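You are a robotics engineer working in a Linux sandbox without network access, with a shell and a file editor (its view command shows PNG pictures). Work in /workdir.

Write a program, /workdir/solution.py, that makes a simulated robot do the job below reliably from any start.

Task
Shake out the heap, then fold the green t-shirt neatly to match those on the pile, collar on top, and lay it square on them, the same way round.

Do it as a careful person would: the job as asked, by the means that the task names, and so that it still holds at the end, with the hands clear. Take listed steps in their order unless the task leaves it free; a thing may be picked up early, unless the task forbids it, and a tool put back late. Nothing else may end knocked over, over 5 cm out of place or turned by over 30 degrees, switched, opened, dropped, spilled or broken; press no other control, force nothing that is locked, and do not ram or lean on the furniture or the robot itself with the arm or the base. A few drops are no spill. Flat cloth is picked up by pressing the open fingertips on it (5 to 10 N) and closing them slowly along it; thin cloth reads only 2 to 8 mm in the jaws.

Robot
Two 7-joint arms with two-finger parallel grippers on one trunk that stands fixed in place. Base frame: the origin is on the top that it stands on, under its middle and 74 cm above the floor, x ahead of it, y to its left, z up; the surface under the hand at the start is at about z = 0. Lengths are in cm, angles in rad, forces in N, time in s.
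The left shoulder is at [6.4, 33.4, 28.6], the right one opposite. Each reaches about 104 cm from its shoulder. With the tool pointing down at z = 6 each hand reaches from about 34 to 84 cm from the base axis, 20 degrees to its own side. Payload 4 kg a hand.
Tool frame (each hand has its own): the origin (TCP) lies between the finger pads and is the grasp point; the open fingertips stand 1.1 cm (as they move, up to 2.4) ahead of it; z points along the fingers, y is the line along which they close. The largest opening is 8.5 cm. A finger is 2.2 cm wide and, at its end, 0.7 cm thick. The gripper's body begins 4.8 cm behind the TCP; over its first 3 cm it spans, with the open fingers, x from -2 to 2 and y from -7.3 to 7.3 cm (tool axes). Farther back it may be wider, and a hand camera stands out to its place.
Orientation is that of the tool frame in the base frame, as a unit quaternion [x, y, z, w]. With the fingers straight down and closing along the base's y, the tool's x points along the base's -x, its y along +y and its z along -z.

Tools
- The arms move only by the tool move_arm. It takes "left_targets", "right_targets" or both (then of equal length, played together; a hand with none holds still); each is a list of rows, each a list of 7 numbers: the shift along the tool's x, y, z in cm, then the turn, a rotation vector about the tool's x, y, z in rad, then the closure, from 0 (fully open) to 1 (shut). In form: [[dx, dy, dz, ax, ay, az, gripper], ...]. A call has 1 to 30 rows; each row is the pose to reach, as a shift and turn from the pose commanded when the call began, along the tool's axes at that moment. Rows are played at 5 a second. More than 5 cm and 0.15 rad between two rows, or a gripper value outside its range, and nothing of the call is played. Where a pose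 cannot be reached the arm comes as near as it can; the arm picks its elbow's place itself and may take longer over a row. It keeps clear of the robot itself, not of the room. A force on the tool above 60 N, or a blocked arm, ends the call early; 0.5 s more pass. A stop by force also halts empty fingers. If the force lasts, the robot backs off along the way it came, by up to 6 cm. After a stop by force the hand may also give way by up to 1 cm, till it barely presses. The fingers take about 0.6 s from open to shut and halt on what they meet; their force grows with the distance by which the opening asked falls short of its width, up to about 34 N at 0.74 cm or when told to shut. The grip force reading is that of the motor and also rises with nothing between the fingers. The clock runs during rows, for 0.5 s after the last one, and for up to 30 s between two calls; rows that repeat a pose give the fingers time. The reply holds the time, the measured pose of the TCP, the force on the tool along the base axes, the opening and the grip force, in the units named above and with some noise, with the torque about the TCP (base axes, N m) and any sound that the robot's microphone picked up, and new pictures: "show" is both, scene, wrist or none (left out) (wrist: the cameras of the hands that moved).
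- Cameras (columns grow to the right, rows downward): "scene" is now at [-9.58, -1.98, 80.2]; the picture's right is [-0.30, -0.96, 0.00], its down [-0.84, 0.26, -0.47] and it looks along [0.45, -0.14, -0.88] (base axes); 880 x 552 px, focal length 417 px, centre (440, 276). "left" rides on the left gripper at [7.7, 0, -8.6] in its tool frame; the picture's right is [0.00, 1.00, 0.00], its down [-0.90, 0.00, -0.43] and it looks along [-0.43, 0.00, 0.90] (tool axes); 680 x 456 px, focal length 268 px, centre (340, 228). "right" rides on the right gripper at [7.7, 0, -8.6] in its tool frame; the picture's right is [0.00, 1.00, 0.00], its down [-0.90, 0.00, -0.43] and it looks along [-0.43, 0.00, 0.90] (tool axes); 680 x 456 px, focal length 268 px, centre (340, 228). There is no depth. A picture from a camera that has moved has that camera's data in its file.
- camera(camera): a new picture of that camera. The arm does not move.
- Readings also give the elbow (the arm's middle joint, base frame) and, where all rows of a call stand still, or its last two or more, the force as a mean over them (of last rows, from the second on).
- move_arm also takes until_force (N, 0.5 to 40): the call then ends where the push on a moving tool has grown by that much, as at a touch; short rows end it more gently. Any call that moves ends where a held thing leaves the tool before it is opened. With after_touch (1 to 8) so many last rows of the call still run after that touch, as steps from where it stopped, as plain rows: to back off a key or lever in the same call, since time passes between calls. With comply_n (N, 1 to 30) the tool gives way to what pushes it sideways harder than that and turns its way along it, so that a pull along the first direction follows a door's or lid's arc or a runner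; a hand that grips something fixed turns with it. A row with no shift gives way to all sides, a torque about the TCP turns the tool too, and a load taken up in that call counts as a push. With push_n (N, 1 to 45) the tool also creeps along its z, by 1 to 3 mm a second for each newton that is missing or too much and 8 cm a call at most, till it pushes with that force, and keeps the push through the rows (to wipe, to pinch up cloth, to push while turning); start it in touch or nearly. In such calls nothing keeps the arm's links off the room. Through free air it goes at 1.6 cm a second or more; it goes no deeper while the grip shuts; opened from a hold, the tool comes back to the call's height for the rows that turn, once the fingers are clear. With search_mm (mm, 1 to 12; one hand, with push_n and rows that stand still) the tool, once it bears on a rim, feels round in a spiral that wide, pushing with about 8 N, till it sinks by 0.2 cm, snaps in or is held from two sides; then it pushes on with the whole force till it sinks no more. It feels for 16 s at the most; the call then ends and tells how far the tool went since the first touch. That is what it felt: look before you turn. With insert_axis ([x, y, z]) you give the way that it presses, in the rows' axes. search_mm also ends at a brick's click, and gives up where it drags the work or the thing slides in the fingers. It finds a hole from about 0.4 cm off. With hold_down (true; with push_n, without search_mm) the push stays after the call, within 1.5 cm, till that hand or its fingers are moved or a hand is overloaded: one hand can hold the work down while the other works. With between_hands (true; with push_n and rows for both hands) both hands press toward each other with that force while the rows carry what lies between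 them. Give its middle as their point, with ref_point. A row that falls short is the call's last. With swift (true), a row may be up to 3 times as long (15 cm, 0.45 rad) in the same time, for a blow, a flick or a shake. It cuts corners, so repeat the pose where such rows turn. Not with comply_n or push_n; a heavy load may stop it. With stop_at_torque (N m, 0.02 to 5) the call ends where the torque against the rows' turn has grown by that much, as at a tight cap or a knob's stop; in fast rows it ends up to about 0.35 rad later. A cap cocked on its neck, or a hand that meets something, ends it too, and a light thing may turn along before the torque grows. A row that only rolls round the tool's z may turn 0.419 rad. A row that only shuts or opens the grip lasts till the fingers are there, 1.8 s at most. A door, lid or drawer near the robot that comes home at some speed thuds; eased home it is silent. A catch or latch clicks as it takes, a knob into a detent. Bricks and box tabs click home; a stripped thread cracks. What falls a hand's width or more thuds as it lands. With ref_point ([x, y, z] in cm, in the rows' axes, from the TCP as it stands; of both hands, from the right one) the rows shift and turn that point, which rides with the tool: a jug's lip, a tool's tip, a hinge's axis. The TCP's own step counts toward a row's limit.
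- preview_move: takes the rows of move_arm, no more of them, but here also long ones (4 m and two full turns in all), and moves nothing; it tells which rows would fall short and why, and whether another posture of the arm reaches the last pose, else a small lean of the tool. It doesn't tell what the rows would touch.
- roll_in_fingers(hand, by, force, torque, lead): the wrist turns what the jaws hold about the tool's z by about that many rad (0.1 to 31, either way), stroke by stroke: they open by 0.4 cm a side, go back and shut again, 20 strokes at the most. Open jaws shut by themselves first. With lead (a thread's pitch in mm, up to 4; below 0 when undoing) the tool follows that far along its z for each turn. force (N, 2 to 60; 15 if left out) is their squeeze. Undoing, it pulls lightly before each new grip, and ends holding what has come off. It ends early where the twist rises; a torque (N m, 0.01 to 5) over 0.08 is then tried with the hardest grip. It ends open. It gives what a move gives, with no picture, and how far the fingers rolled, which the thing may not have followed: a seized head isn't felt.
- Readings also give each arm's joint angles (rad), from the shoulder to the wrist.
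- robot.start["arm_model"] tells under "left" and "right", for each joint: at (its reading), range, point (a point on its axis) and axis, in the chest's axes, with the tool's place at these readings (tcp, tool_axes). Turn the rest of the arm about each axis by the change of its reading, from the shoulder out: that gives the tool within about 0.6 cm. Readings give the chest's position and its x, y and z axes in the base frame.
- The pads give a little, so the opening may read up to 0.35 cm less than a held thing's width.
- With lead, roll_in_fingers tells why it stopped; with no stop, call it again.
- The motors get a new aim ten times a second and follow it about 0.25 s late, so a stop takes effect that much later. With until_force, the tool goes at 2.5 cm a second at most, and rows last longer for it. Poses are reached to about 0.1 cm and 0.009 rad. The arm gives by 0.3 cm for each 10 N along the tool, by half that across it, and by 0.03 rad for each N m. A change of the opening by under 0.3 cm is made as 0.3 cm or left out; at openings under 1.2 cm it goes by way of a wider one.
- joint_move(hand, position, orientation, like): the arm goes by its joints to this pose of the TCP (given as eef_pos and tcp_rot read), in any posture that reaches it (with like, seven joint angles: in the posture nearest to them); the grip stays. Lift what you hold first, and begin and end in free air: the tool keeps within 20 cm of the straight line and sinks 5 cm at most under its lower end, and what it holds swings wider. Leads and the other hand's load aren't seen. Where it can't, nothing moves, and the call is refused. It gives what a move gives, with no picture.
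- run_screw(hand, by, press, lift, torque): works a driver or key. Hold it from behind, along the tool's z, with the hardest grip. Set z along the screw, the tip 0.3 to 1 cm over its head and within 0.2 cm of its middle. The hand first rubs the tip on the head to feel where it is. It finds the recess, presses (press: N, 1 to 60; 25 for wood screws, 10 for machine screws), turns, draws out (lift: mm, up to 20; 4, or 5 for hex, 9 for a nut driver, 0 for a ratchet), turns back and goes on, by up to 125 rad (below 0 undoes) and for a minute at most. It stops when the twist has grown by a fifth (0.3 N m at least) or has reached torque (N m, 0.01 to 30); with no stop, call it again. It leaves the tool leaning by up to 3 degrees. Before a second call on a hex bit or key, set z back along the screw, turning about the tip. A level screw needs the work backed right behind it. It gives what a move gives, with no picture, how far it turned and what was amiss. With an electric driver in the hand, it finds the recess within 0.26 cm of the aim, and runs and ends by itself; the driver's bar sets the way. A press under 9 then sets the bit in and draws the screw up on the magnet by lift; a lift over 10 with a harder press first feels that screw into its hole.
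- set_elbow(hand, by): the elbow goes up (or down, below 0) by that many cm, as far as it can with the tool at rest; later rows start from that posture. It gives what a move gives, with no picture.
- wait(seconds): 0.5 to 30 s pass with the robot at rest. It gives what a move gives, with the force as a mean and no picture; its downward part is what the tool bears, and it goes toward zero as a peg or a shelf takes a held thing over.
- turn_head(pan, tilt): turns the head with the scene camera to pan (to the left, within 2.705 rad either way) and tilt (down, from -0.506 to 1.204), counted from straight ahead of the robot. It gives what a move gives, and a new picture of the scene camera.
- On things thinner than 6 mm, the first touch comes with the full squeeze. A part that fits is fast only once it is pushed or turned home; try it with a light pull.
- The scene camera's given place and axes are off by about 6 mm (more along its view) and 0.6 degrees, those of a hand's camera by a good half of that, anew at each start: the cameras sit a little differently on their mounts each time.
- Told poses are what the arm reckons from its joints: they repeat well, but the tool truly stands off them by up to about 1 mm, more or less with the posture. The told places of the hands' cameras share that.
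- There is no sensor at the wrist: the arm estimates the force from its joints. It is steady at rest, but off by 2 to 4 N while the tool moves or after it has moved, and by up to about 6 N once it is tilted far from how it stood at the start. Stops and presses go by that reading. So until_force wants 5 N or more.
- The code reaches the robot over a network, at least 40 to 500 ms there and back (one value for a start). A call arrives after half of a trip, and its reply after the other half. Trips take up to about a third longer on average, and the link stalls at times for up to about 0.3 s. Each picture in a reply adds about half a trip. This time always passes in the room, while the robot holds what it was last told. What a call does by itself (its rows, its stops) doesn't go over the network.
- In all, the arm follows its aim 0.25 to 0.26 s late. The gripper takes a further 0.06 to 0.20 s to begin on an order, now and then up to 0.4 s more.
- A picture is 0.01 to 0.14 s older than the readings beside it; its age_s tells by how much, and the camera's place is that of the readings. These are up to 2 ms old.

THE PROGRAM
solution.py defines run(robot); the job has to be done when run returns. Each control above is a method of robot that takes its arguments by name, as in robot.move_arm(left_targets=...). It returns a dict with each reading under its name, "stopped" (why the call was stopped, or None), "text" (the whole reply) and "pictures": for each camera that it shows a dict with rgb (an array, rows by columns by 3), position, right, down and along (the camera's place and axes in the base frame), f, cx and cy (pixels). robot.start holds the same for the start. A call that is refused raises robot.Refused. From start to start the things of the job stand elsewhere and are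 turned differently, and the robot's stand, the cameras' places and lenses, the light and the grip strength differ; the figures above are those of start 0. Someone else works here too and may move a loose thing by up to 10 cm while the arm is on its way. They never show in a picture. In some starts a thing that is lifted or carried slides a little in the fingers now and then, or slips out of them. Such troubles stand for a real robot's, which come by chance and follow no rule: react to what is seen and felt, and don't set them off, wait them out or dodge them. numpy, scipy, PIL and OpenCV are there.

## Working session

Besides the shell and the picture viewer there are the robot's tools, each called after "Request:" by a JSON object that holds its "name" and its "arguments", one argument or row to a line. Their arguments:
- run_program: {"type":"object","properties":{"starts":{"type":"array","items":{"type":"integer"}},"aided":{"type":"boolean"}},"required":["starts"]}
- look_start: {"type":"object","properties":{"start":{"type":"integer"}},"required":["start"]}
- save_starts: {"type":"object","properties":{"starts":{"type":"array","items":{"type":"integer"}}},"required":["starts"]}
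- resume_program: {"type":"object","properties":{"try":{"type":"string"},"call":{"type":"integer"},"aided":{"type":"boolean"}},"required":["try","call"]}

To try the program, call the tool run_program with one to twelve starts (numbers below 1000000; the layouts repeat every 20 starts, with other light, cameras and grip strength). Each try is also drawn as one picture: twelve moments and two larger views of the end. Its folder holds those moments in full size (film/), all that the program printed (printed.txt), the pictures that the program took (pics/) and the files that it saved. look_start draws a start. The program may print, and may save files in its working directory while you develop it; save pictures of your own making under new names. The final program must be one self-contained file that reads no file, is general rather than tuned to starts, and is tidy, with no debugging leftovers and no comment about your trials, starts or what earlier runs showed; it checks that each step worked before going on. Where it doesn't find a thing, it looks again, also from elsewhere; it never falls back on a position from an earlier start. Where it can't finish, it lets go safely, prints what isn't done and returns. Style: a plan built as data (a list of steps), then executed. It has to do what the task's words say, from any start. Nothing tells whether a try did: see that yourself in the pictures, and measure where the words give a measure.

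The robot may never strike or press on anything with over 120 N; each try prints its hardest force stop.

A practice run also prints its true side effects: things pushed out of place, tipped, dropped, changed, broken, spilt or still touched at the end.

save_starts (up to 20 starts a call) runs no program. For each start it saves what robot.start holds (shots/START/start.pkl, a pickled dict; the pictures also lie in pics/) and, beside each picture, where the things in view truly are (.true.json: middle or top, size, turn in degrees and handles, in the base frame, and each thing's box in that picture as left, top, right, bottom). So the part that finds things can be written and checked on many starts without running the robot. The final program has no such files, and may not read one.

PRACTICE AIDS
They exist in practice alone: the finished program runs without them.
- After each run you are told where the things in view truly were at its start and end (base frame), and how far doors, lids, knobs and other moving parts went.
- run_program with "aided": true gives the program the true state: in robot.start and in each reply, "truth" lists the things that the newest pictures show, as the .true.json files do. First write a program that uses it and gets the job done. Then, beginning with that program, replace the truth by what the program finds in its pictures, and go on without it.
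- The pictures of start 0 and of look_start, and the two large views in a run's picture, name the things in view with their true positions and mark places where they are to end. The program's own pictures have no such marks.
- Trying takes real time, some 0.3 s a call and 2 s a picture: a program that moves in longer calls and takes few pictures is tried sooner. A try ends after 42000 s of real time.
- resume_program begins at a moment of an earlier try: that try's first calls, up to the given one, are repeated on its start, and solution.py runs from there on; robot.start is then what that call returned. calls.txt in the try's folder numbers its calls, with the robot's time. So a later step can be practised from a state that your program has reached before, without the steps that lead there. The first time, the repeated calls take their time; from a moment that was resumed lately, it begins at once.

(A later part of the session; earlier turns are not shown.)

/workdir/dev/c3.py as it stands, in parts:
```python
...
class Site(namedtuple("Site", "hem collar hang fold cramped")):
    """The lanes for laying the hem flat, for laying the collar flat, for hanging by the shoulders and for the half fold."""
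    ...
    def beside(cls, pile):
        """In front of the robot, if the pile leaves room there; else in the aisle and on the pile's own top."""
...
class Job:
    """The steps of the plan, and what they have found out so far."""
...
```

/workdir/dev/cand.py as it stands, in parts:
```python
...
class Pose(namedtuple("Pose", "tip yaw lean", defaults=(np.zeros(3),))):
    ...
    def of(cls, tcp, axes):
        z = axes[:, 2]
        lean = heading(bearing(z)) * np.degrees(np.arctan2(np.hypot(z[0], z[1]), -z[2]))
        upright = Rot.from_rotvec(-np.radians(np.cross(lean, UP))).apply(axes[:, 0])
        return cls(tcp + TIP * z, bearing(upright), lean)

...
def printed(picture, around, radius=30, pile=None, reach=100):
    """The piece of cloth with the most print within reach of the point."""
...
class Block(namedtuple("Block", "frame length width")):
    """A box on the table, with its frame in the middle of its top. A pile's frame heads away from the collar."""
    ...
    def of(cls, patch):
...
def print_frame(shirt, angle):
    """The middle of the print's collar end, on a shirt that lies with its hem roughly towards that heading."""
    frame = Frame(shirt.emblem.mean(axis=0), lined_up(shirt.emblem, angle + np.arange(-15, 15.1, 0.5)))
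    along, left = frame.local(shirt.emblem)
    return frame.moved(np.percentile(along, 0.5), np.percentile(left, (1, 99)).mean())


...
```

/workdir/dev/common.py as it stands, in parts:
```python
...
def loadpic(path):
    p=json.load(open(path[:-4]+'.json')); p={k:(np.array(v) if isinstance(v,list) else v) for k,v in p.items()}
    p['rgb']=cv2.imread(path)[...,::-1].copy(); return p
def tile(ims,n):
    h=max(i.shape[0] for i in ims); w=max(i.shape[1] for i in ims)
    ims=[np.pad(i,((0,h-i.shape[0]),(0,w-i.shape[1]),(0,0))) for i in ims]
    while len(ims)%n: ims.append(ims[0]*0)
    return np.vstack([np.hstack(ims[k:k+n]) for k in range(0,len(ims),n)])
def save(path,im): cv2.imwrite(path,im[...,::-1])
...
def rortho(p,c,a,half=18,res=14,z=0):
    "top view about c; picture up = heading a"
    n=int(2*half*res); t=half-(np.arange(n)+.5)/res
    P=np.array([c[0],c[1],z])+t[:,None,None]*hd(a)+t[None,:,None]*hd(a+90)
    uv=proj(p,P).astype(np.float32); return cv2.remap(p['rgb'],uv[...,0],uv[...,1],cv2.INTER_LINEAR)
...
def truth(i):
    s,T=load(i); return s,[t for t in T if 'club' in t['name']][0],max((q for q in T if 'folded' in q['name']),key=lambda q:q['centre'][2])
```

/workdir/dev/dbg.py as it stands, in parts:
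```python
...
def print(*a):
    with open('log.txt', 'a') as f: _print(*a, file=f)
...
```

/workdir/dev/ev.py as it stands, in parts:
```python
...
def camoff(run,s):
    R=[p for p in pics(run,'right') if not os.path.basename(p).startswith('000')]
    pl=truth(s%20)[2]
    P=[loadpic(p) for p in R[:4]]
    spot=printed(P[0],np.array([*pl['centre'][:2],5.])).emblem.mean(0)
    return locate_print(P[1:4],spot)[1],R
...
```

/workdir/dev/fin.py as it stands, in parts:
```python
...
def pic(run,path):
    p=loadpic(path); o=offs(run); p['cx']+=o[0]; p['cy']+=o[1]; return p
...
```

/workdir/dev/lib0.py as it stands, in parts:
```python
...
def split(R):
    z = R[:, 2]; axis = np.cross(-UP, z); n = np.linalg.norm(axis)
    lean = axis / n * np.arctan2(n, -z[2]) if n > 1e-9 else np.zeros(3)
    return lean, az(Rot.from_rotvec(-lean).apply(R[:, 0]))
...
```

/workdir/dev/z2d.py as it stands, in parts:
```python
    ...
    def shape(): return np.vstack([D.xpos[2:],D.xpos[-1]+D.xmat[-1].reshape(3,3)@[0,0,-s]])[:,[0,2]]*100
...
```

```bash
cd /workdir/dev; for f in dry.sh mk.py mk4.py r2.py dbg.py ev.py k30.py; do echo "## $f"; cat $f; done
```

```text
## dry.sh
python3 mk.py; python3 fake.py "$@" 2>&1 | awk '/^#/{c=$1" "$2; next} /^=====|FAILED|Error|Trouble|File|Could not|Not done|lies folded/{print} /^    !/{print c, $0}' | cut -c1-330
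## mk.py
open('/workdir/solution.py','w').write(''.join(open(f).read() for f in ('c1.py','c2.py','c3.py','c4.py','dbg.py','r2.py')))
## mk4.py
import re,sys
from numpy import array
models=[l for l in open('r3.py') if l.startswith('MODELS')][0]
cases=[]
for run in ('019_start368','019_start328','019_start288','019_start364','018_start228','018_start184','018_start248'):
    T=open(f'/workdir/runs/{run}/log.txt').read()
    m=re.findall(r'pile is Block\(frame=Frame\(origin=array\((\[.*?\])\), angle=(.*?)\), length=(.*?), width=(.*?)\)',T)[-1]
    f=re.findall(r'half-folded Frame\(origin=array\((\[.*?\])\), angle=(.*?)\) length (\S+)',T)[-1]
    off=[float(x) for x in re.findall(r'pile seen \[.*?\] \[(.*?)\]',T)[-1].split()]
    t=re.findall(r'#(\d+) take_side/pinch/travel.*\n    l p=(\[.*?\])',T)[-1]
    print(run,t)
    cases.append((eval(t[1]),int(run.split('start')[1])%20,(eval(m[0]),*map(float,m[1:])),(eval(f[0]),float(f[1])),float(f[2]),off,run))
src=''.join(open(f).read() for f in ('c1.py','c2.py','c3.py','c4.py','dbg.py'))
open('/workdir/solution.py','w').write(src+models+f'\nCASES = {cases!r}\n'+open('r4.py').read())
## r2.py

V = dict(limit=1e9)
core_run = run
class Enough(Exception): pass
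def run(robot):
    import traceback
    np.set_printoptions(precision=2, suppress=True, legacy="1.25")
    if robot.start.get("truth"):
        pinch = Job.pinch
        def first_only(job, *a):
            if job.handled: raise Enough
            return pinch(job, *a)
        Job.pinch = first_only
    try:
        core_run(Spy(robot))
    except Enough:
        print("stopped on purpose before the second pinch")
    except Exception:
        print("FAILED", traceback.format_exc())
## dbg.py


# ---- development logging
import time as _time
_print = print
def print(*a):
    with open('log.txt', 'a') as f: _print(*a, file=f)
JOBS = []
def _tap(owner, name, text):
    f = getattr(owner, name) if not isinstance(owner, dict) else owner[name]
    def call(*a, **k):
        r = f(*a, **k); print(text(r, *a)); return r
    owner.__setitem__(name, call) if isinstance(owner, dict) else setattr(owner, name, call)
_tap(Job, "__init__", lambda r, job, *a: JOBS.append(job) or "job")
_tap(globals(), "locate_print", lambda r, *a: f"pile seen {r[0]} {r[1]}")
_tap(globals(), "straight_edge", lambda r, *a: f"edge {r}")
_tap(globals(), "print_frame", lambda r, *a: f"print {r}")
_tap(globals(), "shoulders", lambda r, *a: f"shoulders {r} {span(*r.values()):.1f}")
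_tap(Job, "stretch", lambda r, job, line, most: f"stretch {r:.2f} of {most:.2f}")
_tap(Job, "fit_in", lambda r, *a: f"G1 {r}")
_tap(Job, "set_on", lambda r, job, *a: f"set_on {r} {job.clearance(r):.1f}")
_tap(Job, "see_shirt", lambda r, job, *a: f"pile is {job.pile}")
_tap(Job, "take_side", lambda r, job: f"half-folded {job.fold} length {job.length:.2f}")
_tap(Job, "feel_pile", lambda r, job: f"pile felt {job.pile.top:.2f}")
PLAN = [s._replace(action=getattr(Job, s.action.__name__)) for s in PLAN]
class Spy:
    def __init__(s, robot):
        s.__dict__.update(robot=robot, start=robot.start, Refused=robot.Refused, t0=_time.time(), n=0, t=0)
    def __getattr__(s, name):
        def call(**kw):
            import traceback
            tag = "/".join(f.name for f in traceback.extract_stack()[:-1] if f.filename == __file__ and f.name not in ("run", "move", "play", "core_run", "call"))
            s.n += 1
            if s.t > V["limit"] and tag == "shake_out/pinch/travel": raise SystemError("time")
            F = V.get("fault")
            if F and F[0] == tag and name == "move_arm" and F[1] + "_targets" in kw and kw[F[1] + "_targets"][-1][6] > .99 and F[3] > 0:
                V["fault"] = F[:3] + (F[3] - 1,); rows = kw[F[1] + "_targets"]; print("FAULT", F)
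                if F[2] == "miss":
                    for row in rows[:-1]: row[2] = min(row[2], rows[-1][2] + 0.5)
                else:
                    k = len(rows) // 2 if tag == "stack" else 0
                    for row in rows[k:k + 4]: row[6] = 0.65
            if name == "move_arm" and tag.startswith(("take_side", "stack")) and len(kw.get("right_targets", [])) > 6: kw["show"] = "both"
            try: r = getattr(s.robot, name)(**kw)
            except Exception as e: print(f"#{s.n} {tag} {name} REFUSED {e}"); raise
            s.t = r.get("t") or s.t
            hs = [h for h in HANDS if h + "_targets" in kw or kw.get("hand") == h]
            print(f"#{s.n} {tag} {name} rows={len(kw.get(hs[0] + '_targets', [])) if hs else ''} t={r.get('t')} real={_time.time()-s.t0:.0f} {'PIC' if r.get('pictures') else ''} {r.get('stopped') or ''}", *[f"\n    {h[0]} p={r[h+'_eef_pos']} F={r[h+'_force']} w={r[h+'_width']} g={r[h+'_grip_force']} q={np.round(r[h+'_joint angles'],2).tolist()}" for h in hs])
            for l in r["text"].split("\n"):
                if l and not l.startswith(("taken", "stopped in row", "stops so far", "left_", "right_", "t:", "chest", "head", "left joints", "right joints")): print("    !", l)
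            for t in r.get("truth") or []:
                if "club" in t["name"]: print("    T", t["centre"], t["own_corners"], t["neck"], t["lies_open"])
                if "folded" in t["name"] and t["centre"][2] > 4.5: print("    P", t["centre"], t.get("yaw"))
            return r
        return call
## ev.py
from fin import *
exec(open('c1.py').read()+open('c2.py').read())
np.set_printoptions(precision=1,suppress=True)
def camoff(run,s):
    R=[p for p in pics(run,'right') if not os.path.basename(p).startswith('000')]
    pl=truth(s%20)[2]
    P=[loadpic(p) for p in R[:4]]
    spot=printed(P[0],np.array([*pl['centre'][:2],5.])).emblem.mean(0)
    return locate_print(P[1:4],spot)[1],R
def ev(pre,S,moved={},out='a',res=12,n=4):
    ims=[]
    for s in S:
        run=f'{pre}_start{s}'; off,R=camoff(run,s); pl=truth(s%20)[2]
        x,y,yaw=moved.get(s,(*pl['centre'][:2],pl['yaw'])); c=np.array([x,y,5.2]); a=yaw-90
        p=loadpic(R[-1]); p['cx']+=off[0]; p['cy']+=off[1]
        F=Frame(level(c,7.6),a); st=printed(p,F.origin,reach=13); em=print_frame(st,a)
        E={k:st.edge(F.turned(t),np.arange(-w,w+.1,.5)) for k,t,w in(('fold',0,7),('collar',180,7),('L',90,8),('R',270,8))}
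        half=dict(fold=11.45,collar=11.45,L=9.45,R=9.45)
        med={k:np.median(v) for k,v in E.items()}; med['collar']=np.percentile(E['collar'],90)
        print(s,f"size {med['fold']+med['collar']:.1f}x{med['L']+med['R']:.1f}",' '.join(f"{k} {med[k]-half[k]:+.1f}(max{E[k].max()-half[k]:+.1f})" for k in E),f'print aside {F.local(em.origin)[1]:+.1f} turn {em.angle-a:+.0f}')
        im=gm(rortho(p,c,a+180,15,res,7.6),.6)
        Q=[rpx(c+x*hd(a)+y*hd(a+90),c,a+180,15,res) for x,y in((11.45,9.45),(11.45,-9.45),(-11.45,-9.45),(-11.45,9.45))]
        cv2.polylines(im,[np.array(Q)],True,(255,0,0),1); cv2.putText(im,str(s),(4,20),0,.7,(255,0,0),2); ims.append(im)
    save(f'/workdir/pics/{out}.png',tile(ims,n)); print('saved')
if __name__=='__main__': ev('016',range(60,72),{64:(16.6,-9.8,138),68:(22.8,-3.5,143)})
## k30.py
from ev import *
ims=[]
for s in (75,76,55,56,35,36,9,29):
    r=f'026_start{s}'; p=pic(r,pics(r,'right')[-1]); im=gm(rortho(p,(22,-5),25,32,6.5,.4),.6); cv2.putText(im,str(s),(4,20),0,.7,(255,0,0),2); ims.append(im)
save('/workdir/pics/a.png',tile(ims,4))
```

```bash
cd /workdir/dev; cat fin.py | head -60; ls /workdir/runs/027_start89/film /workdir/runs/027_start95/film; cat > m1.py <<'E'
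from ev import *
r='027_start89'
ims=[]
for n in ('022','041','060','064','080','083','098','113','118','132','146'):
    p=pic(r,f'/workdir/runs/{r}/pics/{n}_right.png'); im=gm(rortho(p,(24,-5),25,32,6.2,.4),.6); cv2.putText(im,n,(4,20),0,.7,(255,0,0),2); ims.append(im)
save('/workdir/pics/a.png',tile(ims,4))
E
python3 m1.py; sed -n 1,200p /workdir/runs/026_start9/log.txt | cut -c1-220 | sed -n '/G1/,$p' | head -60
```

```text
from lg import *
def offs(run):
    l=[l for l in open(f'/workdir/runs/{run}/log.txt') if l.startswith('pile') and l.rstrip().endswith(']')][-1]
    return np.array([float(x) for x in l[l.rindex('[')+1:l.rindex(']')].split()])
def pic(run,path):
    p=loadpic(path); o=offs(run); p['cx']+=o[0]; p['cy']+=o[1]; return p
def pile_end(run,s):
    P=[l for l in open(f'/workdir/runs/{run}/log.txt') if l.startswith('    P')]
    if P:
        m=re.match(r'\s+P (\[.*\]) (\S+)',P[-1]); return np.array(eval(m[1])),float(m[2])-90
    pl=truth(s%20)[2]; return np.array(pl['centre']),pl['yaw']-90
def final(pre,S,out='a',k=1,n=4,res=15):
    ims=[]
    for s in S:
        r=f'{pre}_start{s}'; c,a=pile_end(r,s); path=get(r,'^inspect',k)
        if not path: continue
        im=gm(rortho(pic(r,path),c,a+180,15,res,c[2]+2.6),.6)
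        Q=[rpx(c+x*hd(a)+y*hd(a+90),c,a+180,15,res) for x,y in((11.05,8.85),(11.05,-8.85),(-10.9,-8.85),(-10.9,8.85))]
        cv2.polylines(im,[np.array(Q)],True,(255,0,0),1); cv2.putText(im,str(s),(4,20),0,.7,(255,0,0),2); ims.append(im)
    save(f'/workdir/pics/{out}.png',tile(ims,n))
if __name__=='__main__':
    S=[0,1,2,3,5,6,7,9,10,11,15,19]
    final('009',S)
    save('/workdir/pics/b.png',tile([top(get(f'009_start{s}','^stack/see_shirt'),(21,3),25,24,9,label=str(s))[60:-50] for s in S],4))
    for s in S:
        print('==',s); os.system(rf"grep '^stretch\|^half-f\|^stack\|FAIL\|^shoulders' /workdir/runs/009_start{s}/log.txt | sed 's/Frame(origin=array//g; s/array//g' | cut -c1-250 | grep -v '^stack edge'")
        L=log(f'009_start{s}'); print('  G4 w',[(e['l']['w'],e['r']['w']) for e in L if e['tag'].startswith('stack') and 'l' in e and 'r' in e][:4],'open',max(e.get('open',0) for e in L))
/workdir/runs/027_start89/film:
00_0s.png
01_13s.png
02_41s.png
03_64s.png
04_81s.png
05_119s.png
06_134s.png
07_184s.png
08_210s.png
09_250s.png
10_307s.png
11_355s.png

/workdir/runs/027_start95/film:
00_0s.png
01_7s.png
02_25s.png
03_33s.png
04_62s.png
05_72s.png
06_97s.png
07_109s.png
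08_133s.png
09_148s.png
10_175s.png
11_203s.png
G1 Pose(tip=array([ 13.87, -15.93,   0.  ]), yaw=3.0044573400307684, lean=array([ 7.99,  0.42, -0.  ]))
G1 Pose(tip=array([ 34.21, -15.05,   0.  ]), yaw=-29.478388451966296, lean=array([ 3.48, -1.97,  0.  ]))
set_on Pose(tip=array([ 13.87, -15.93,   0.05]), yaw=3.0044573400307684, lean=array([7.99, 0.42, 0.  ])) 7.7
set_on Pose(tip=array([ 34.21, -15.05,  -0.02]), yaw=-29.478388451966296, lean=array([ 3.48, -1.97,  0.  ])) 1.4
#19 shake_out/first_only/pinch/travel joint_move rows=0 t=48.0 real=144   
    r p=[32.84, -14.24, 23.28] F=[-1.3, -0.2, 2.1] w=8.53 g=0.1 q=[0.61, 0.12, -0.06, 1.99, 0.08, 1.01, -1.23]
    T [25.0, -17.0, 3.4] [[28.7, -9.9, 0.1], [25.8, -16.5, 0.1], [14.1, -15.6, 0.1], [34.3, -16.6, 0.1]] [18.2, -23.0, 0.8] 0.2
    P [43.7, -25.0, 5.2] 141.0
#20 shake_out/first_only/pinch/travel joint_move rows=0 t=55.9 real=165   
    l p=[10.58, -16.06, 23.25] F=[-0.6, 1.5, 0.6] w=8.53 g=0.1 q=[1.55, 0.5, -0.01, 1.44, 0.15, 1.21, -1.67]
    T [25.0, -17.0, 3.4] [[28.7, -9.9, 0.1], [25.8, -16.5, 0.1], [14.1, -15.6, 0.1], [34.3, -16.6, 0.1]] [18.2, -23.0, 0.8] 0.2
    P [43.7, -25.0, 5.2] 141.0
#21 shake_out/first_only/pinch move_arm rows=2 t=57.1 real=168   
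    l p=[11.76, -16.15, 15.27] F=[-1.0, 0.7, -0.4] w=3.17 g=0.1 q=[1.53, 0.59, -0.0, 1.58, 0.17, 0.98, -1.69] 
    r p=[33.29, -14.54, 15.37] F=[-0.5, -0.2, 2.3] w=3.17 g=0.2 q=[0.65, 0.26, 0.0, 2.13, 0.1, 0.73, -1.24]
    T [25.0, -17.0, 3.4] [[28.7, -9.9, 0.1], [25.8, -16.5, 0.1], [14.1, -15.6, 0.1], [34.3, -16.6, 0.1]] [18.2, -23.0, 0.8] 0.2
    P [43.7, -25.0, 5.2] 141.0
#22 shake_out/first_only/pinch move_arm rows=10 t=65.6 real=557   
    l p=[13.56, -15.92, 5.39] F=[-1.0, 0.4, -0.6] w=0.29 g=3.0 q=[1.52, 0.74, 0.03, 1.68, 0.19, 0.72, -1.7] 
    r p=[34.09, -15.0, 5.31] F=[-1.3, -0.5, 0.0] w=0.4 g=19.7 q=[0.65, 0.51, 0.03, 2.26, 0.13, 0.34, -1.25]
    T [25.2, -16.9, 3.4] [[28.7, -9.9, 0.2], [25.8, -16.5, 0.2], [14.3, -15.4, 2.2], [35.4, -15.2, 0.8]] [18.5, -23.2, 0.9] 0.19
    P [43.7, -25.0, 5.2] 141.0
#23 shake_out move_arm rows=13 t=69.2 real=831   
    l p=[20.93, 20.6, 40.14] F=[1.1, -0.2, -1.2] w=0.29 g=3.4 q=[1.28, -0.33, 0.36, 1.8, 0.11, 1.66, 0.21] 
    r p=[38.32, -16.35, 40.03] F=[-1.0, 0.7, 0.8] w=0.36 g=20.2 q=[0.58, 0.12, 0.13, 1.44, -0.02, 1.59, -1.59]
    T [31.8, -1.0, 28.4] [[40.4, -17.0, 12.7], [25.5, 8.0, 8.7], [21.5, 20.5, 36.7], [40.5, -16.0, 35.0]] [29.3, 0.2, 25.1] 0.19
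    P [43.7, -25.0, 5.2] 141.0
#24 shake_out/stretch move_arm rows=7 t=71.8 real=936  stopped in row 7 (left hand): the force on the tool changed by as much as was asked; the commanded pose now lies on the row's line, as far along as the tool got 
    l p=[19.87, 22.84, 40.05] F=[2.4, -2.9, -0.9] w=0.29 g=3.3 q=[1.26, -0.39, 0.35, 1.83, 0.13, 1.68, 0.2] 
    r p=[39.35, -18.8, 40.01] F=[-2.3, 3.2, 1.5] w=0.36 g=19.6 q=[0.53, 0.11, 0.15, 1.44, -0.02, 1.59, -1.51]
    T [31.8, -1.4, 30.2] [[39.2, -15.2, 12.7], [26.7, 11.8, 11.8], [20.4, 21.5, 37.0], [41.5, -18.3, 34.8]] [30.0, 0.2, 27.8] 0.16
    P [43.7, -25.0, 5.2] 141.0
stretch 22.47 of 23.40
#25 shake_out/shake move_arm rows=8 t=74.5 real=1020   
    l p=[20.12, 22.47, 42.0] F=[1.8, -0.6, -1.2] w=0.29 g=3.1 q=[1.12, -0.35, 0.26, 1.76, 0.1, 1.73, 0.28] 
    r p=[39.07, -18.3, 42.0] F=[-2.0, 1.2, 1.7] w=0.36 g=19.8 q=[0.53, 0.11, 0.14, 1.38, -0.01, 1.66, -1.54]
    T [31.8, -1.4, 31.8] [[39.1, -15.6, 14.5], [26.7, 11.8, 13.2], [20.7, 21.2, 38.9], [41.3, -17.9, 36.7]] [30.1, 0.2, 29.1] 0.16
    P [43.7, -25.0, 5.2] 141.0
#26 shake_out/lay move_arm rows=10 t=78.1 real=1143   
    l p=[7.87, 12.84, 10.97] F=[0.5, -0.9, -1.4] w=0.29 g=3.0 q=[1.31, 0.2, -0.18, 2.47, 0.06, 0.55, -0.4] 
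    r p=[24.38, -21.49, 11.02] F=[-1.6, 0.7, 2.0] w=0.36 g=19.5 q=[0.6, 0.2, 0.05, 2.47, -0.01, 0.51, -1.69]
    T [20.5, -6.4, 2.7] [[40.8, -14.8, 0.6], [29.1, 12.9, 1.0], [8.7, 12.4, 7.6], [28.1, -20.4, 5.0]] [16.6, -5.8, 0.2] 0.52
    P [43.7, -25.0, 5.2] 141.0
#27 shake_out/lay move_arm rows=7 t=80.6 real=1203   
    l p=[8.0, 12.84, 26.0] F=[0.2, 0.3, 0.3] w=3.49 g=0.1 q=[1.31, -0.2, -0.12, 2.19, -0.03, 1.15, -0.29] 
    r p=[24.2, -21.39, 25.99] F=[-0.1, 0.2, 2.5] w=3.49 g=0.1 q=[0.6, -0.07, 0.03, 2.09, 0.0, 1.24, -1.7]
    T [19.7, -7.0, 1.3] [[40.8, -14.8, 0.6], [29.1, 12.9, 1.0], [7.2, 12.7, 0.1], [27.4, -23.4, 0.9]] [16.6, -5.8, 0.2] 0.58
    P [43.7, -25.0, 5.2] 141.0
#28 spread/look/travel joint_move rows=0 t=85.0 real=1218   
    l p=[33.96, 34.06, 38.39] F=[1.6, 1.1, -0.1] w=3.49 g=0.0 q=[0.05, -0.09, 0.09, 1.69, 0.0, 1.53, 0.74]
    T [19.7, -7.0, 1.3] [[40.8, -14.8, 0.6], [29.1, 12.9, 1.0], [7.2, 12.7, 0.1], [27.4, -23.4, 0.9]] [16.6, -5.8, 0.2] 0.58
    P [43.7, -25.0, 5.2] 141.0
#29 spread/look/look_down/travel joint_move rows=0 t=89.0 real=1230   
    r p=[22.14, -1.8, 38.52] F=[-0.9, -0.2, 1.9] w=3.49 g=0.0 q=[0.89, 0.02, -0.27, 1.6, 0.09, 1.42, -0.68]
    T [19.7, -7.0, 1.3] [[40.8, -14.8, 0.6], [29.1, 12.9, 1.0], [7.2, 12.7, 0.1], [27.4, -23.4, 0.9]] [16.6, -5.8, 0.2] 0.58
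#30 spread/look/look_down camera rows= t=None real=1232 PIC 
    T [19.7, -7.0, 1.3] [[40.8, -14.8, 0.6], [29.1, 12.9, 1.0], [7.2, 12.7, 0.1], [27.4, -23.4, 0.9]] [16.6, -5.8, 0.2] 0.58
edge (Frame(origin=array([34.76,  0.23,  0.4 ]), angle=23.230501277608962), 0.16463518855581277)
stopped on purpose before the second pinchTraceback (most recent call last):
  File "/workdir/dev/m1.py", line 5, in <module>
    p=pic(r,f'/workdir/runs/{r}/pics/{n}_right.png'); im=gm(rortho(p,(24,-5),25,32,6.2,.4),.6); cv2.putText(im,n,(4,20),0,.7,(255,0,0),2); ims.append(im)
  File "/workdir/dev/fin.py", line 6, in pic
    p=loadpic(path); o=offs(run); p['cx']+=o[0]; p['cy']+=o[1]; return p
                       ~~~~^^^^^
  File "/workdir/dev/fin.py", line 3, in offs
    l=[l for l in open(f'/workdir/runs/{run}/log.txt') if l.startswith('pile') and l.rstrip().endswith(']')][-1]
                  ~~~~^^^^^^^^^^^^^^^^^^^^^^^^^^^^^^^^
FileNotFoundError: [Errno 2] No such file or directory: '/workdir/runs/027_start89/log.txt'
```

View /workdir/pics/a.png

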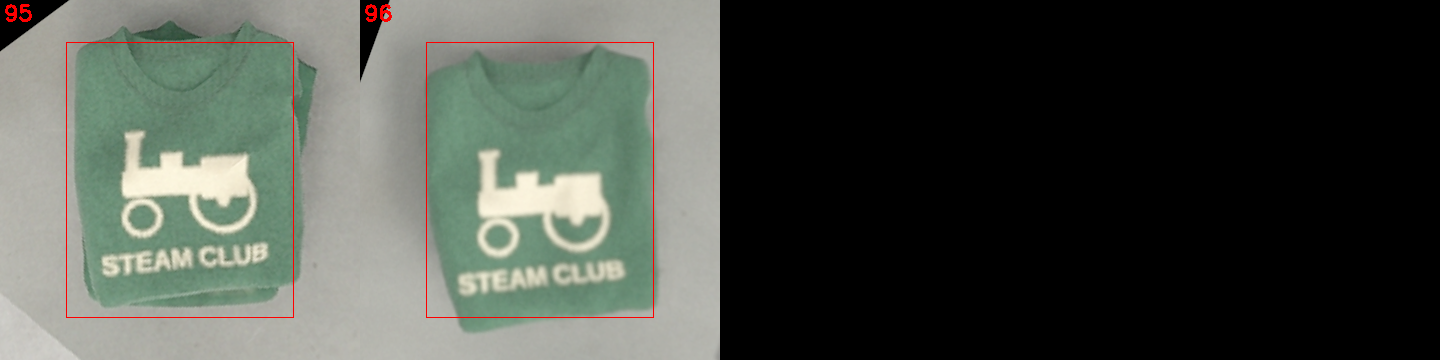

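```bash
cd /workdir/dev; cat > m1.py <<'E'
from ev import *
def seq(r,s,first=4,c=(24,-5),R=32,res=6.2):
    off,Rs=camoff(r,s); ims=[]
    for path in Rs[first:]:
        p=loadpic(path); p['cx']+=off[0]; p['cy']+=off[1]
        im=gm(rortho(p,c,25,R,res,.4),.6); cv2.putText(im,f'{s} '+os.path.basename(path)[:3],(4,20),0,.7,(255,0,0),2); ims.append(im)
    return ims
if __name__=='__main__':
    save('/workdir/pics/a.png',tile(seq('027_start89',89)[:12],4))
    save('/workdir/pics/b.png',tile(seq('027_start95',95,3),4))
E
python3 m1.py; cat lg.py | head -40; cat /workdir/runs/024_start75/printed.txt; cat /workdir/runs/024_start75/calls.txt | tr '\n' ';'
```

```text
from v8 import *
import ast
def log(run):
    out=[]
    for l in open(f'/workdir/runs/{run}/log.txt'):
        if l.startswith('#'): out.append(dict(tag=l.split()[1],name=l.split()[2],n=l.split()[0]))
        elif l.startswith('    T '):
            m=re.match(r'\s+T (\[.*?\]) (\[\[.*\]\]) (\[.*?\]) (.*)',l); out[-1].update(c=np.array(eval(m[1])),k=np.array(eval(m[2])),neck=np.array(eval(m[3])),open=float(m[4]))
        elif re.match(r'    [lr] p=',l):
            m=re.match(r'\s+(.) p=(\[.*?\]) F=(\[.*?\]) w=(\S+) g=(\S+) q=(\[.*\])',l); out[-1][m[1]]=dict(p=np.array(eval(m[2])),F=np.array(eval(m[3])),w=float(m[4]),g=float(m[5]),q=eval(m[6]))
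    return out
if __name__=='__main__':
  for s in S8:
    L=log(f'008_start{s}')
    print('==',s,open(f'/workdir/runs/008_start{s}/log.txt').readline()[8:].replace("'",''),end='')
    for tag in('shake_out','spread','halve'):
        P=[e for e in L if e['tag']==tag+'/pinch' and e['name']=='move_arm'][0]; R=[e for e in L if e['tag']==tag+'/release']; S=[e for e in L if e['tag']==tag+'/stretch'][0]; K=[e for e in L if e['tag']==tag+'/shake'][0]
        print(f"  {tag:9} w {P['l']['w']:.2f} {P['r']['w']:.2f} stretchF {np.round(S['l']['F'][:2]-S['r']['F'][:2],1)} hang: hem z {K['k'][:2,2]} neck {K['neck'][2]} open {R[0].get('open')} {R[1].get('open')}",end='')
        if tag=='halve':
            f=lambda p:np.round([(p-[17,1,0])@hd(25),(p-[17,1,0])@hd(115),p[2]],1)
            print(' hem',f(R[1]['k'][0]),f(R[1]['k'][1]),'neck',f(R[0]['neck']),f(R[1]['neck']),end='')
        print()
Could not spread the shirt: the hem does not lie open.
Could not spread the shirt: the hem does not lie open.
Could not shake out the heap: the shirt lies where the hands cannot take it.
Could not shake out the heap: the shirt lies where the hands cannot take it.
Could not shake out the heap: the shirt lies where the hands cannot take it.
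Could not shake out the heap: the shirt lies where the hands cannot take it.
Not done: shake out the heap; spread the shirt; fold it in half; check the fold; take it by its side; fold its sides under and lay it on the pile; get it square on the pile.
1 1.2 s turn_head;2 7.2 s joint_move;3 11.3 s joint_move;4 11.5 s camera;5 13.5 s joint_move;6 13.7 s camera;7 18.5 s joint_move;8 18.8 s camera;9 23.4 s joint_move;10 23.6 s camera;11 26.4 s move_arm;12 29.8 s move_arm;13 31.8 s move_arm;14 33.6 s joint_move;15 33.9 s camera;16 35.3 s turn_head;17 39.4 s joint_move;18 39.7 s camera;19 51.5 s joint_move;20 59.8 s joint_move;21 60.9 s move_arm;22 69.5 s move_arm;23 75.5 s move_arm;24 77.3 s move_arm;25 80.0 s move_arm;26 82.8 s move_arm;27 85.1 s move_arm;28 89.3 s joint_move;29 93.5 s joint_move;30 93.7 s camera;31 94.1 s camera;32 95.6 s turn_head;33 98.3 s joint_move;34 103.4 s joint_move;35 107.0 s joint_move;36 110.6 s joint_move;37 110.9 s camera;38 112.3 s turn_head;39 112.7 s camera;40 114.1 s turn_head;41 114.6 s camera;42 116.0 s turn_head;43 116.4 s camera;
```

View /workdir/pics/a.png

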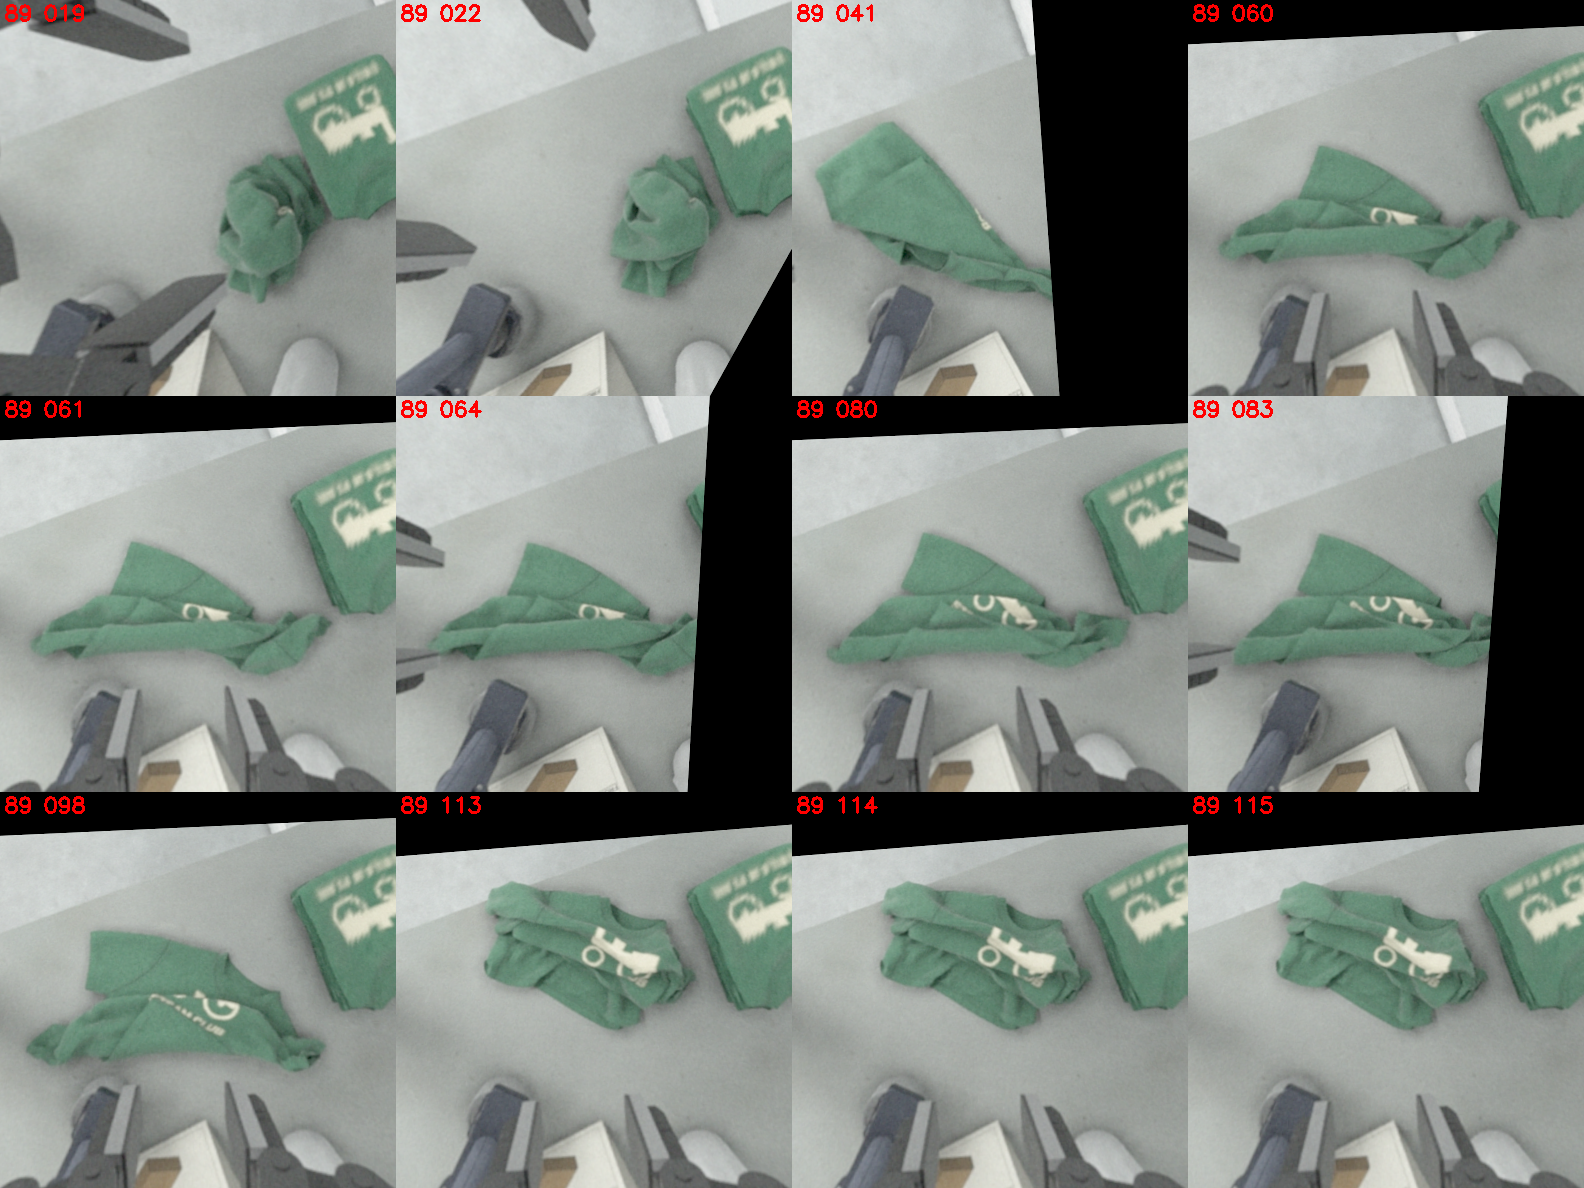

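View /workdir/pics/b.png

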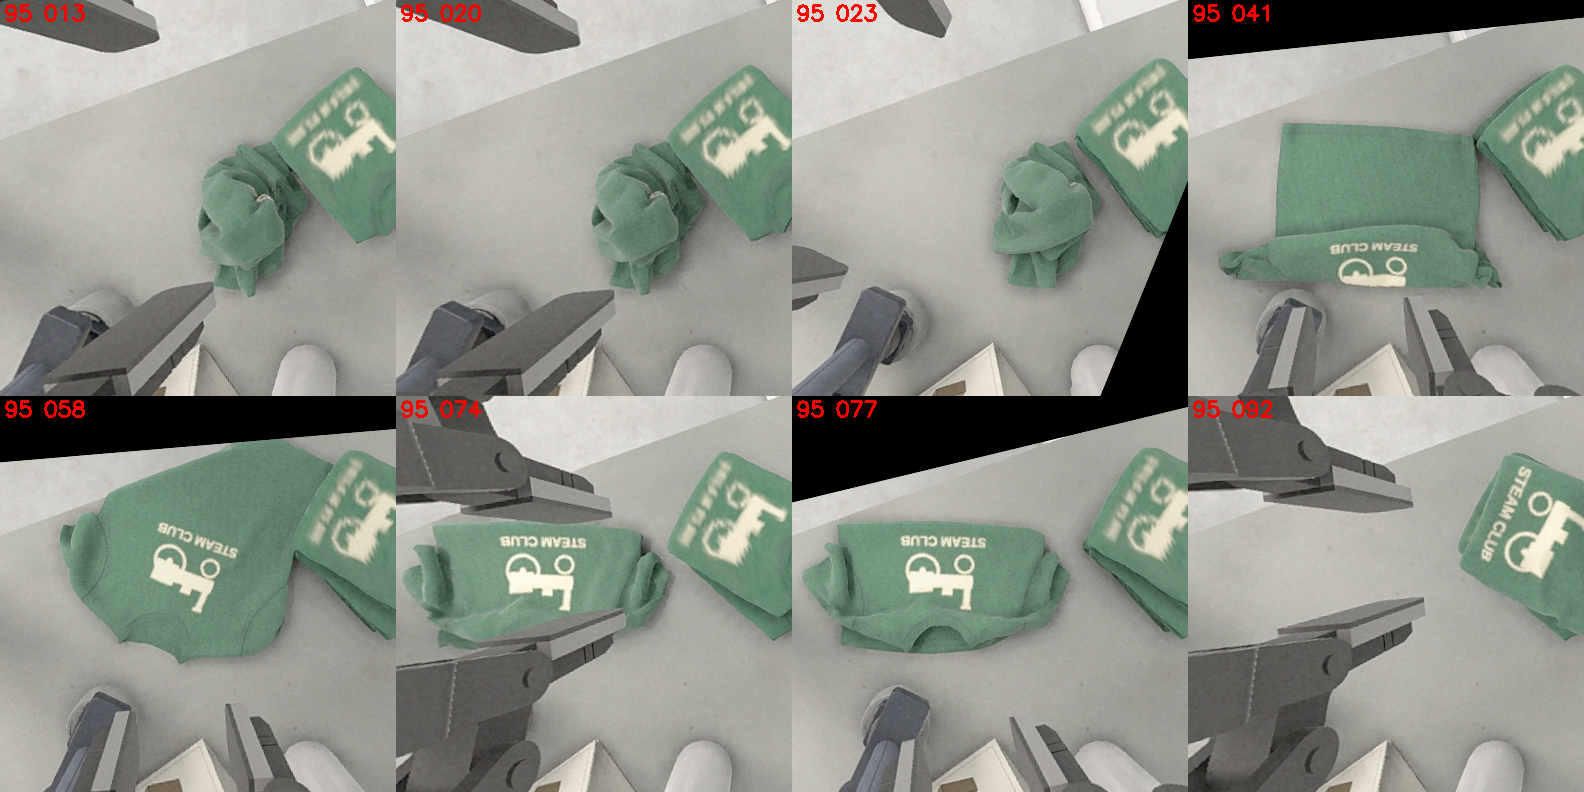

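```bash
cd /workdir/dev; cat > m2.py <<'E'
from ev import *
exec(open('c3.py').read())
def corr(path,off):
    p=loadpic(path); p['cx']+=off[0]; p['cy']+=off[1]; return p
def first(r,s):
    off,Rs=camoff(r,s); pl=truth(s%20)[2]; spot=np.array([*pl['centre'][:2],6.3])
    p=corr(Rs[4],off); pile=Block.of(printed(p,printed(p,spot,reach=13).emblem.mean(0),reach=11))
    job=Job.__new__(Job); job.pile=pile; job.site=Site.beside(pile)
    p=corr(Rs[5],off); c=np.array(truth(s%20)[-1]['centre'] if 'club' in truth(s%20)[-1]['name'] else [t for t in truth(s%20) if 'club' in t['name']][0]['centre']); c[2]=.4
    return off,Rs,job,p,c
if __name__=='__main__':
    off,Rs=camoff('027_start95',95)
    for path in Rs[3:-1]:
        p=corr(path,off)
        try:
            b=Block.of(printed(p,printed(p,np.array([41.5,-25.8,6.3]),12,reach=13).emblem.mean(0),reach=11)); e=printed(p,np.array([41.5,-25.8,6.3]),14,reach=13)
            print(os.path.basename(path),b.frame.origin,b.frame.angle,e.emblem.mean(0),print_frame(e,70).angle)
        except Exception as e: print(path,e)
    print(truth(9))
E
python3 m2.py 2>&1 | cut -c1-400
cd /workdir/runs; for r in */; do s=${r##*start}; s=${s%/}; if [ -f $r/log.txt ] && [ $((s%20)) = 15 -o $((s%20)) = 9 -o $((s%20)) = 16 ]; then echo "$r $(awk '/^#/{c=$1" "$2} /^    P /{v=$0; if(v!=o){printf "%s%s |",c,v; o=v}}' $r/log.txt | cut -c1-600)"; fi; done | tail -22; grep -A1 "feel_pile" 026_start9/log.txt | grep "r p=" | cut -c1-90
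```

```text
013_right.png [ 41.4 -25.4   6.3] 68.5 [ 43.  -22.1   6.3] 66.5
020_right.png [ 41.4 -25.5   6.3] 68.5 [ 43.  -22.1   6.3] 67.0
023_right.png [ 42.1 -21.5   6.3] -87.0 [ 42.9 -22.2   6.3] 67.0
041_right.png [ 41.1 -24.6   6.3] 67.5 [ 42.9 -22.2   6.3] 66.5
058_right.png [ 41.7 -20.3   6.3] -1.0 [ 43.7 -21.    6.3] 84.5
074_right.png [ 42.9 -26.1   6.3] 87.5 [ 43.8 -21.    6.3] 84.5
077_right.png [ 42.8 -24.9   6.3] 88.0 [ 43.7 -21.1   6.3] 84.5
({'stopped': None, 'text': 't: 0.0\nleft_eef_pos: [45.76, -4.32, 37.48]\nleft_tcp_rot: [0.001, 1.0, 0.0, 0.0]\nleft_force: [0.0, 0.0, 0.0]\nleft_torque: [0.0, 0.0, 0.0]\nleft_width: 8.53\nleft_grip_force: 0.1\nleft_joint angles: [0.749, 0.592, -0.005, 0.82, 0.003, 1.728, 2.389]\nleft_elbow: [23.61, 17.42, 63.5]\nright_eef_pos: [40.62, -47.73, 36.29]\nright_tcp_rot: [0.0, 1.0, 0.0, 0.0]\nright_forc
        [234, 243, 234],
        [238, 246, 237],
        ...,
        [171, 178, 172],
        [175, 182, 176],
        [177, 186, 178]],

       [[250, 255, 251],
        [233, 242, 234],
        [235, 244, 235],
        ...,
        [173, 180, 174],
        [178, 186, 179],
        [181, 189, 182]],

       [[247, 255, 249],
        [240, 249, 242],
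        [233, 241, 234],
        ...,
        [175, 182, 176],
        [179, 186, 179],
        [180, 188, 182]],

       ...,

       [[184, 192, 186],
        [181, 190, 183],
        [185, 193, 186],
        ...,
        [224, 233, 226],
        [223, 232, 225],
        [224, 232, 226]],

       [[184, 192, 185],
        [185, 194, 187],
        [186, 195, 188],
        ...,
        [224, 233, 225],
        [224, 233, 225],
        [223, 233, 225]],

       [[185, 193, 186],
        [184, 193, 186],
        [186, 195, 188],
        ...,
        [225, 234, 228],
        [223, 233, 226],
        [225, 234, 227]]], shape=(552, 880, 3), dtype=uint8)}, 'right': {'position': array([ 32.9, -47.8,  44.9]), 'right': array([0., 1., 0.]), 'down': array([ 0.9, -0. ,  0.4]), 'along': array([ 0.4, -0. , -0.9]), 'f': 268.5, 'cx': 340.0, 'cy': 228.0, 'age_s': 0.044, 'rgb': array([[[172, 179, 167],
        [179, 186, 178],
        [182, 185, 183],
        ...,
        [140, 147, 139],
        [140, 146, 136],
        [143, 148, 136]],

       [[177, 184, 175],
        [182, 188, 179],
        [183, 187, 183],
        ...,
        [139, 146, 139],
        [135, 142, 133],
        [139, 146, 136]],

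       [[180, 184, 176],
        [184, 190, 181],
        [187, 193, 186],
        ...,
        [141, 147, 139],
        [134, 140, 132],
        [136, 145, 135]],

       ...,

       [[ 54,  54,  53],
        [ 54,  56,  54],
        [ 52,  56,  55],
        ...,
        [ 44,  47,  45],
        [ 48,  50,  47],
        [ 49,  52,  49]],

       [[ 52,  55,  51],
        [ 52,  56,  53],
        [ 49,  55,  53],
        ...,
        [ 44,  45,  45],
        [ 48,  48,  47],
        [ 50,  50,  49]],

       [[ 56,  58,  55],
        [ 50,  54,  52],
        [ 48,  51,  52],
        ...,
        [ 48,  46,  48],
        [ 49,  50,  49],
        [ 44,  45,  43]]], shape=(456, 680, 3), dtype=uint8)}, 'left': {'position': array([38.1, -4.3, 46.1]), 'right': array([ 0.,  1., -0.]), 'down': array([ 0.9, -0. ,  0.4]), 'along': array([ 0.4, -0. , -0.9]), 'f': 268.5, 'cx': 340.0, 'cy': 228.0, 'age_s': 0.044, 'rgb': array([[[103, 105, 100],
        [108, 113, 107],
        [107, 113, 107],
        ...,
        [185, 193, 188],
        [187, 194, 189],
        [183, 194, 187]],

       [[105, 109, 103],
        [108, 111, 106],
        [104, 110, 102],
        ...,
        [189, 197, 192],
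        [185, 195, 188],
        [181, 192, 185]],

       [[102, 108, 101],
        [106, 109, 102],
        [107, 111, 104],
        ...,
        [185, 197, 191],
        [183, 195, 189],
        [183, 195, 189]],

       ...,

       [[ 41,  44,  43],
        [ 40,  44,  42],
        [ 41,  45,  42],
        ...,
        [ 39,  40,  40],
        [ 42,  43,  43],
        [ 39,  40,  39]],

       [[ 43,  44,  45],
        [ 37,  39,  39],
        [ 38,  42,  41],
        ...,
        [ 40,  40,  43],
        [ 37,  38,  39],
        [ 36,  37,  37]],

       [[ 44,  45,  44],
        [ 41,  44,  43],
        [ 42,  44,  44],
        ...,
        [ 41,  42,  41],
        [ 35,  35,  38],
        [ 37,  37,  38]]], shape=(456, 680, 3), dtype=uint8)}}, 'arm_model': {'left': {'at': [0.74857, 0.59219, -0.00576, 0.821, 0.00349, 1.72823, 2.38988], 'range': [[-3.05433, 3.05433], [-2.19911, 2.19911], [-3.05433, 3.05433], [0.03491, 2.53073], [-3.05433, 3.05433], [-2.04204, 2.04204], [-3.05433, 3.05433]], 'point': [[6.0, 33.0, -12.83], [6.37, 33.39, 0.0], [15.4, 25.87, 17.46], [23.57, 17.41
004_start15/ 
004_start16/ 
004_start9/ 
006_start29/ 
007_start35/ 
007_start36/ 
008_start15/ 
008_start16/ 
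009_start15/ #16 shake_out/pinch    P [41.5, -25.8, 5.2] 157.0 |
009_start9/ #16 shake_out/pinch    P [43.7, -25.0, 5.2] 141.0 |
011_start56/ 
012_start9/ #11 feel_pile    P [43.7, -25.0, 5.2] 141.0 |#12 feel_pile    P [43.7, -25.0, 5.1] 141.0 |#13 feel_pile    P [43.7, -25.0, 5.2] 141.0 |#76 let_go    P [44.1, -25.5, 5.2] 138.0 |
013_start9/ #1 find_pile/search    P [43.7, -25.0, 5.2] 141.0 |#12 feel_pile    P [43.7, -25.0, 5.0] 141.0 |#13 feel_pile    P [43.7, -25.0, 5.2] 141.0 |#141 halve/pinch    P [43.7, -25.0, 5.1] 141.0 |#142 let_go    P [43.7, -25.0, 5.2] 141.0 |#149 halve/pinch    P [43.0, -25.4, 5.0] 143.0 |#151 halve/stretch    P [42.9, -25.4, 5.2] 143.0 |
026_start29/ #1 find_pile/search    P [43.7, -25.0, 5.2] 141.0 |#12 feel_pile    P [43.7, -25.0, 5.0] 141.0 |#13 feel_pile    P [43.7, -25.0, 5.2] 141.0 |
026_start35/ #1 find_pile/search    P [41.5, -25.8, 5.2] 157.0 |#12 feel_pile    P [41.5, -25.8, 5.0] 157.0 |#13 feel_pile    P [41.5, -25.8, 5.2] 157.0 |
026_start36/ #1 find_pile/search    P [40.4, -26.4, 5.2] 143.0 |#12 feel_pile    P [40.4, -26.4, 5.0] 143.0 |#13 feel_pile    P [40.4, -26.4, 5.2] 143.0 |
026_start55/ #1 find_pile/search    P [41.5, -25.8, 5.2] 157.0 |#12 feel_pile    P [41.5, -25.8, 5.0] 157.0 |#13 feel_pile    P [41.5, -25.8, 5.2] 157.0 |
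026_start56/ #1 find_pile/search    P [40.4, -26.4, 5.2] 143.0 |#12 feel_pile    P [40.4, -26.4, 5.0] 143.0 |#13 feel_pile    P [40.4, -26.4, 5.2] 143.0 |
026_start75/ #1 find_pile/search    P [41.5, -25.8, 5.2] 157.0 |#12 feel_pile    P [41.5, -25.8, 5.1] 157.0 |#13 feel_pile    P [41.5, -25.8, 5.2] 157.0 |
026_start76/ #1 find_pile/search    P [40.4, -26.4, 5.2] 143.0 |#12 feel_pile    P [40.4, -26.4, 5.1] 143.0 |#13 feel_pile    P [40.4, -26.4, 5.2] 143.0 |
026_start9/ #1 find_pile/search    P [43.7, -25.0, 5.2] 141.0 |#12 feel_pile    P [43.7, -25.0, 5.1] 141.0 |#13 feel_pile    P [43.7, -25.0, 5.2] 141.0 |
    r p=[43.53, -24.44, 11.59] F=[-1.6, 0.6, 1.9] w=0.0 g=15.3 q=[0.25, 0.44, 0.03, 2.0, -
    r p=[43.43, -24.39, 8.37] F=[-2.3, -0.3, 3.5] w=0.0 g=10.3 q=[0.25, 0.51, 0.03, 2.03, 
    r p=[43.26, -24.44, 33.71] F=[-1.9, -0.1, 1.3] w=8.53 g=0.1 q=[0.26, 0.17, 0.05, 1.58,
```

```bash
cd /workdir/dev; ls ../runs/024_start75/film; cat > m3.py <<'E'
from ev import *
import glob
ims=[]
for f in sorted(glob.glob('/workdir/runs/024_start75/film/*'))[3:9]+sorted(glob.glob('/workdir/runs/027_start89/film/*'))[2:5]:
    im=cv2.cvtColor(cv2.imread(f),cv2.COLOR_BGR2RGB); h,w=im.shape[:2]; im=cv2.resize(im,(520,int(520*h/w))); cv2.putText(im,f.split('start')[1],(4,20),0,.6,(255,0,0),2); ims.append(im)
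save('/workdir/pics/a.png',tile(ims,3))
E
python3 m3.py
```

```text
00_0s.png
01_7s.png
02_18s.png
03_24s.png
04_35s.png
05_60s.png
06_75s.png
07_89s.png
08_103s.png
09_111s.png
10_114s.png
11_117s.png
```

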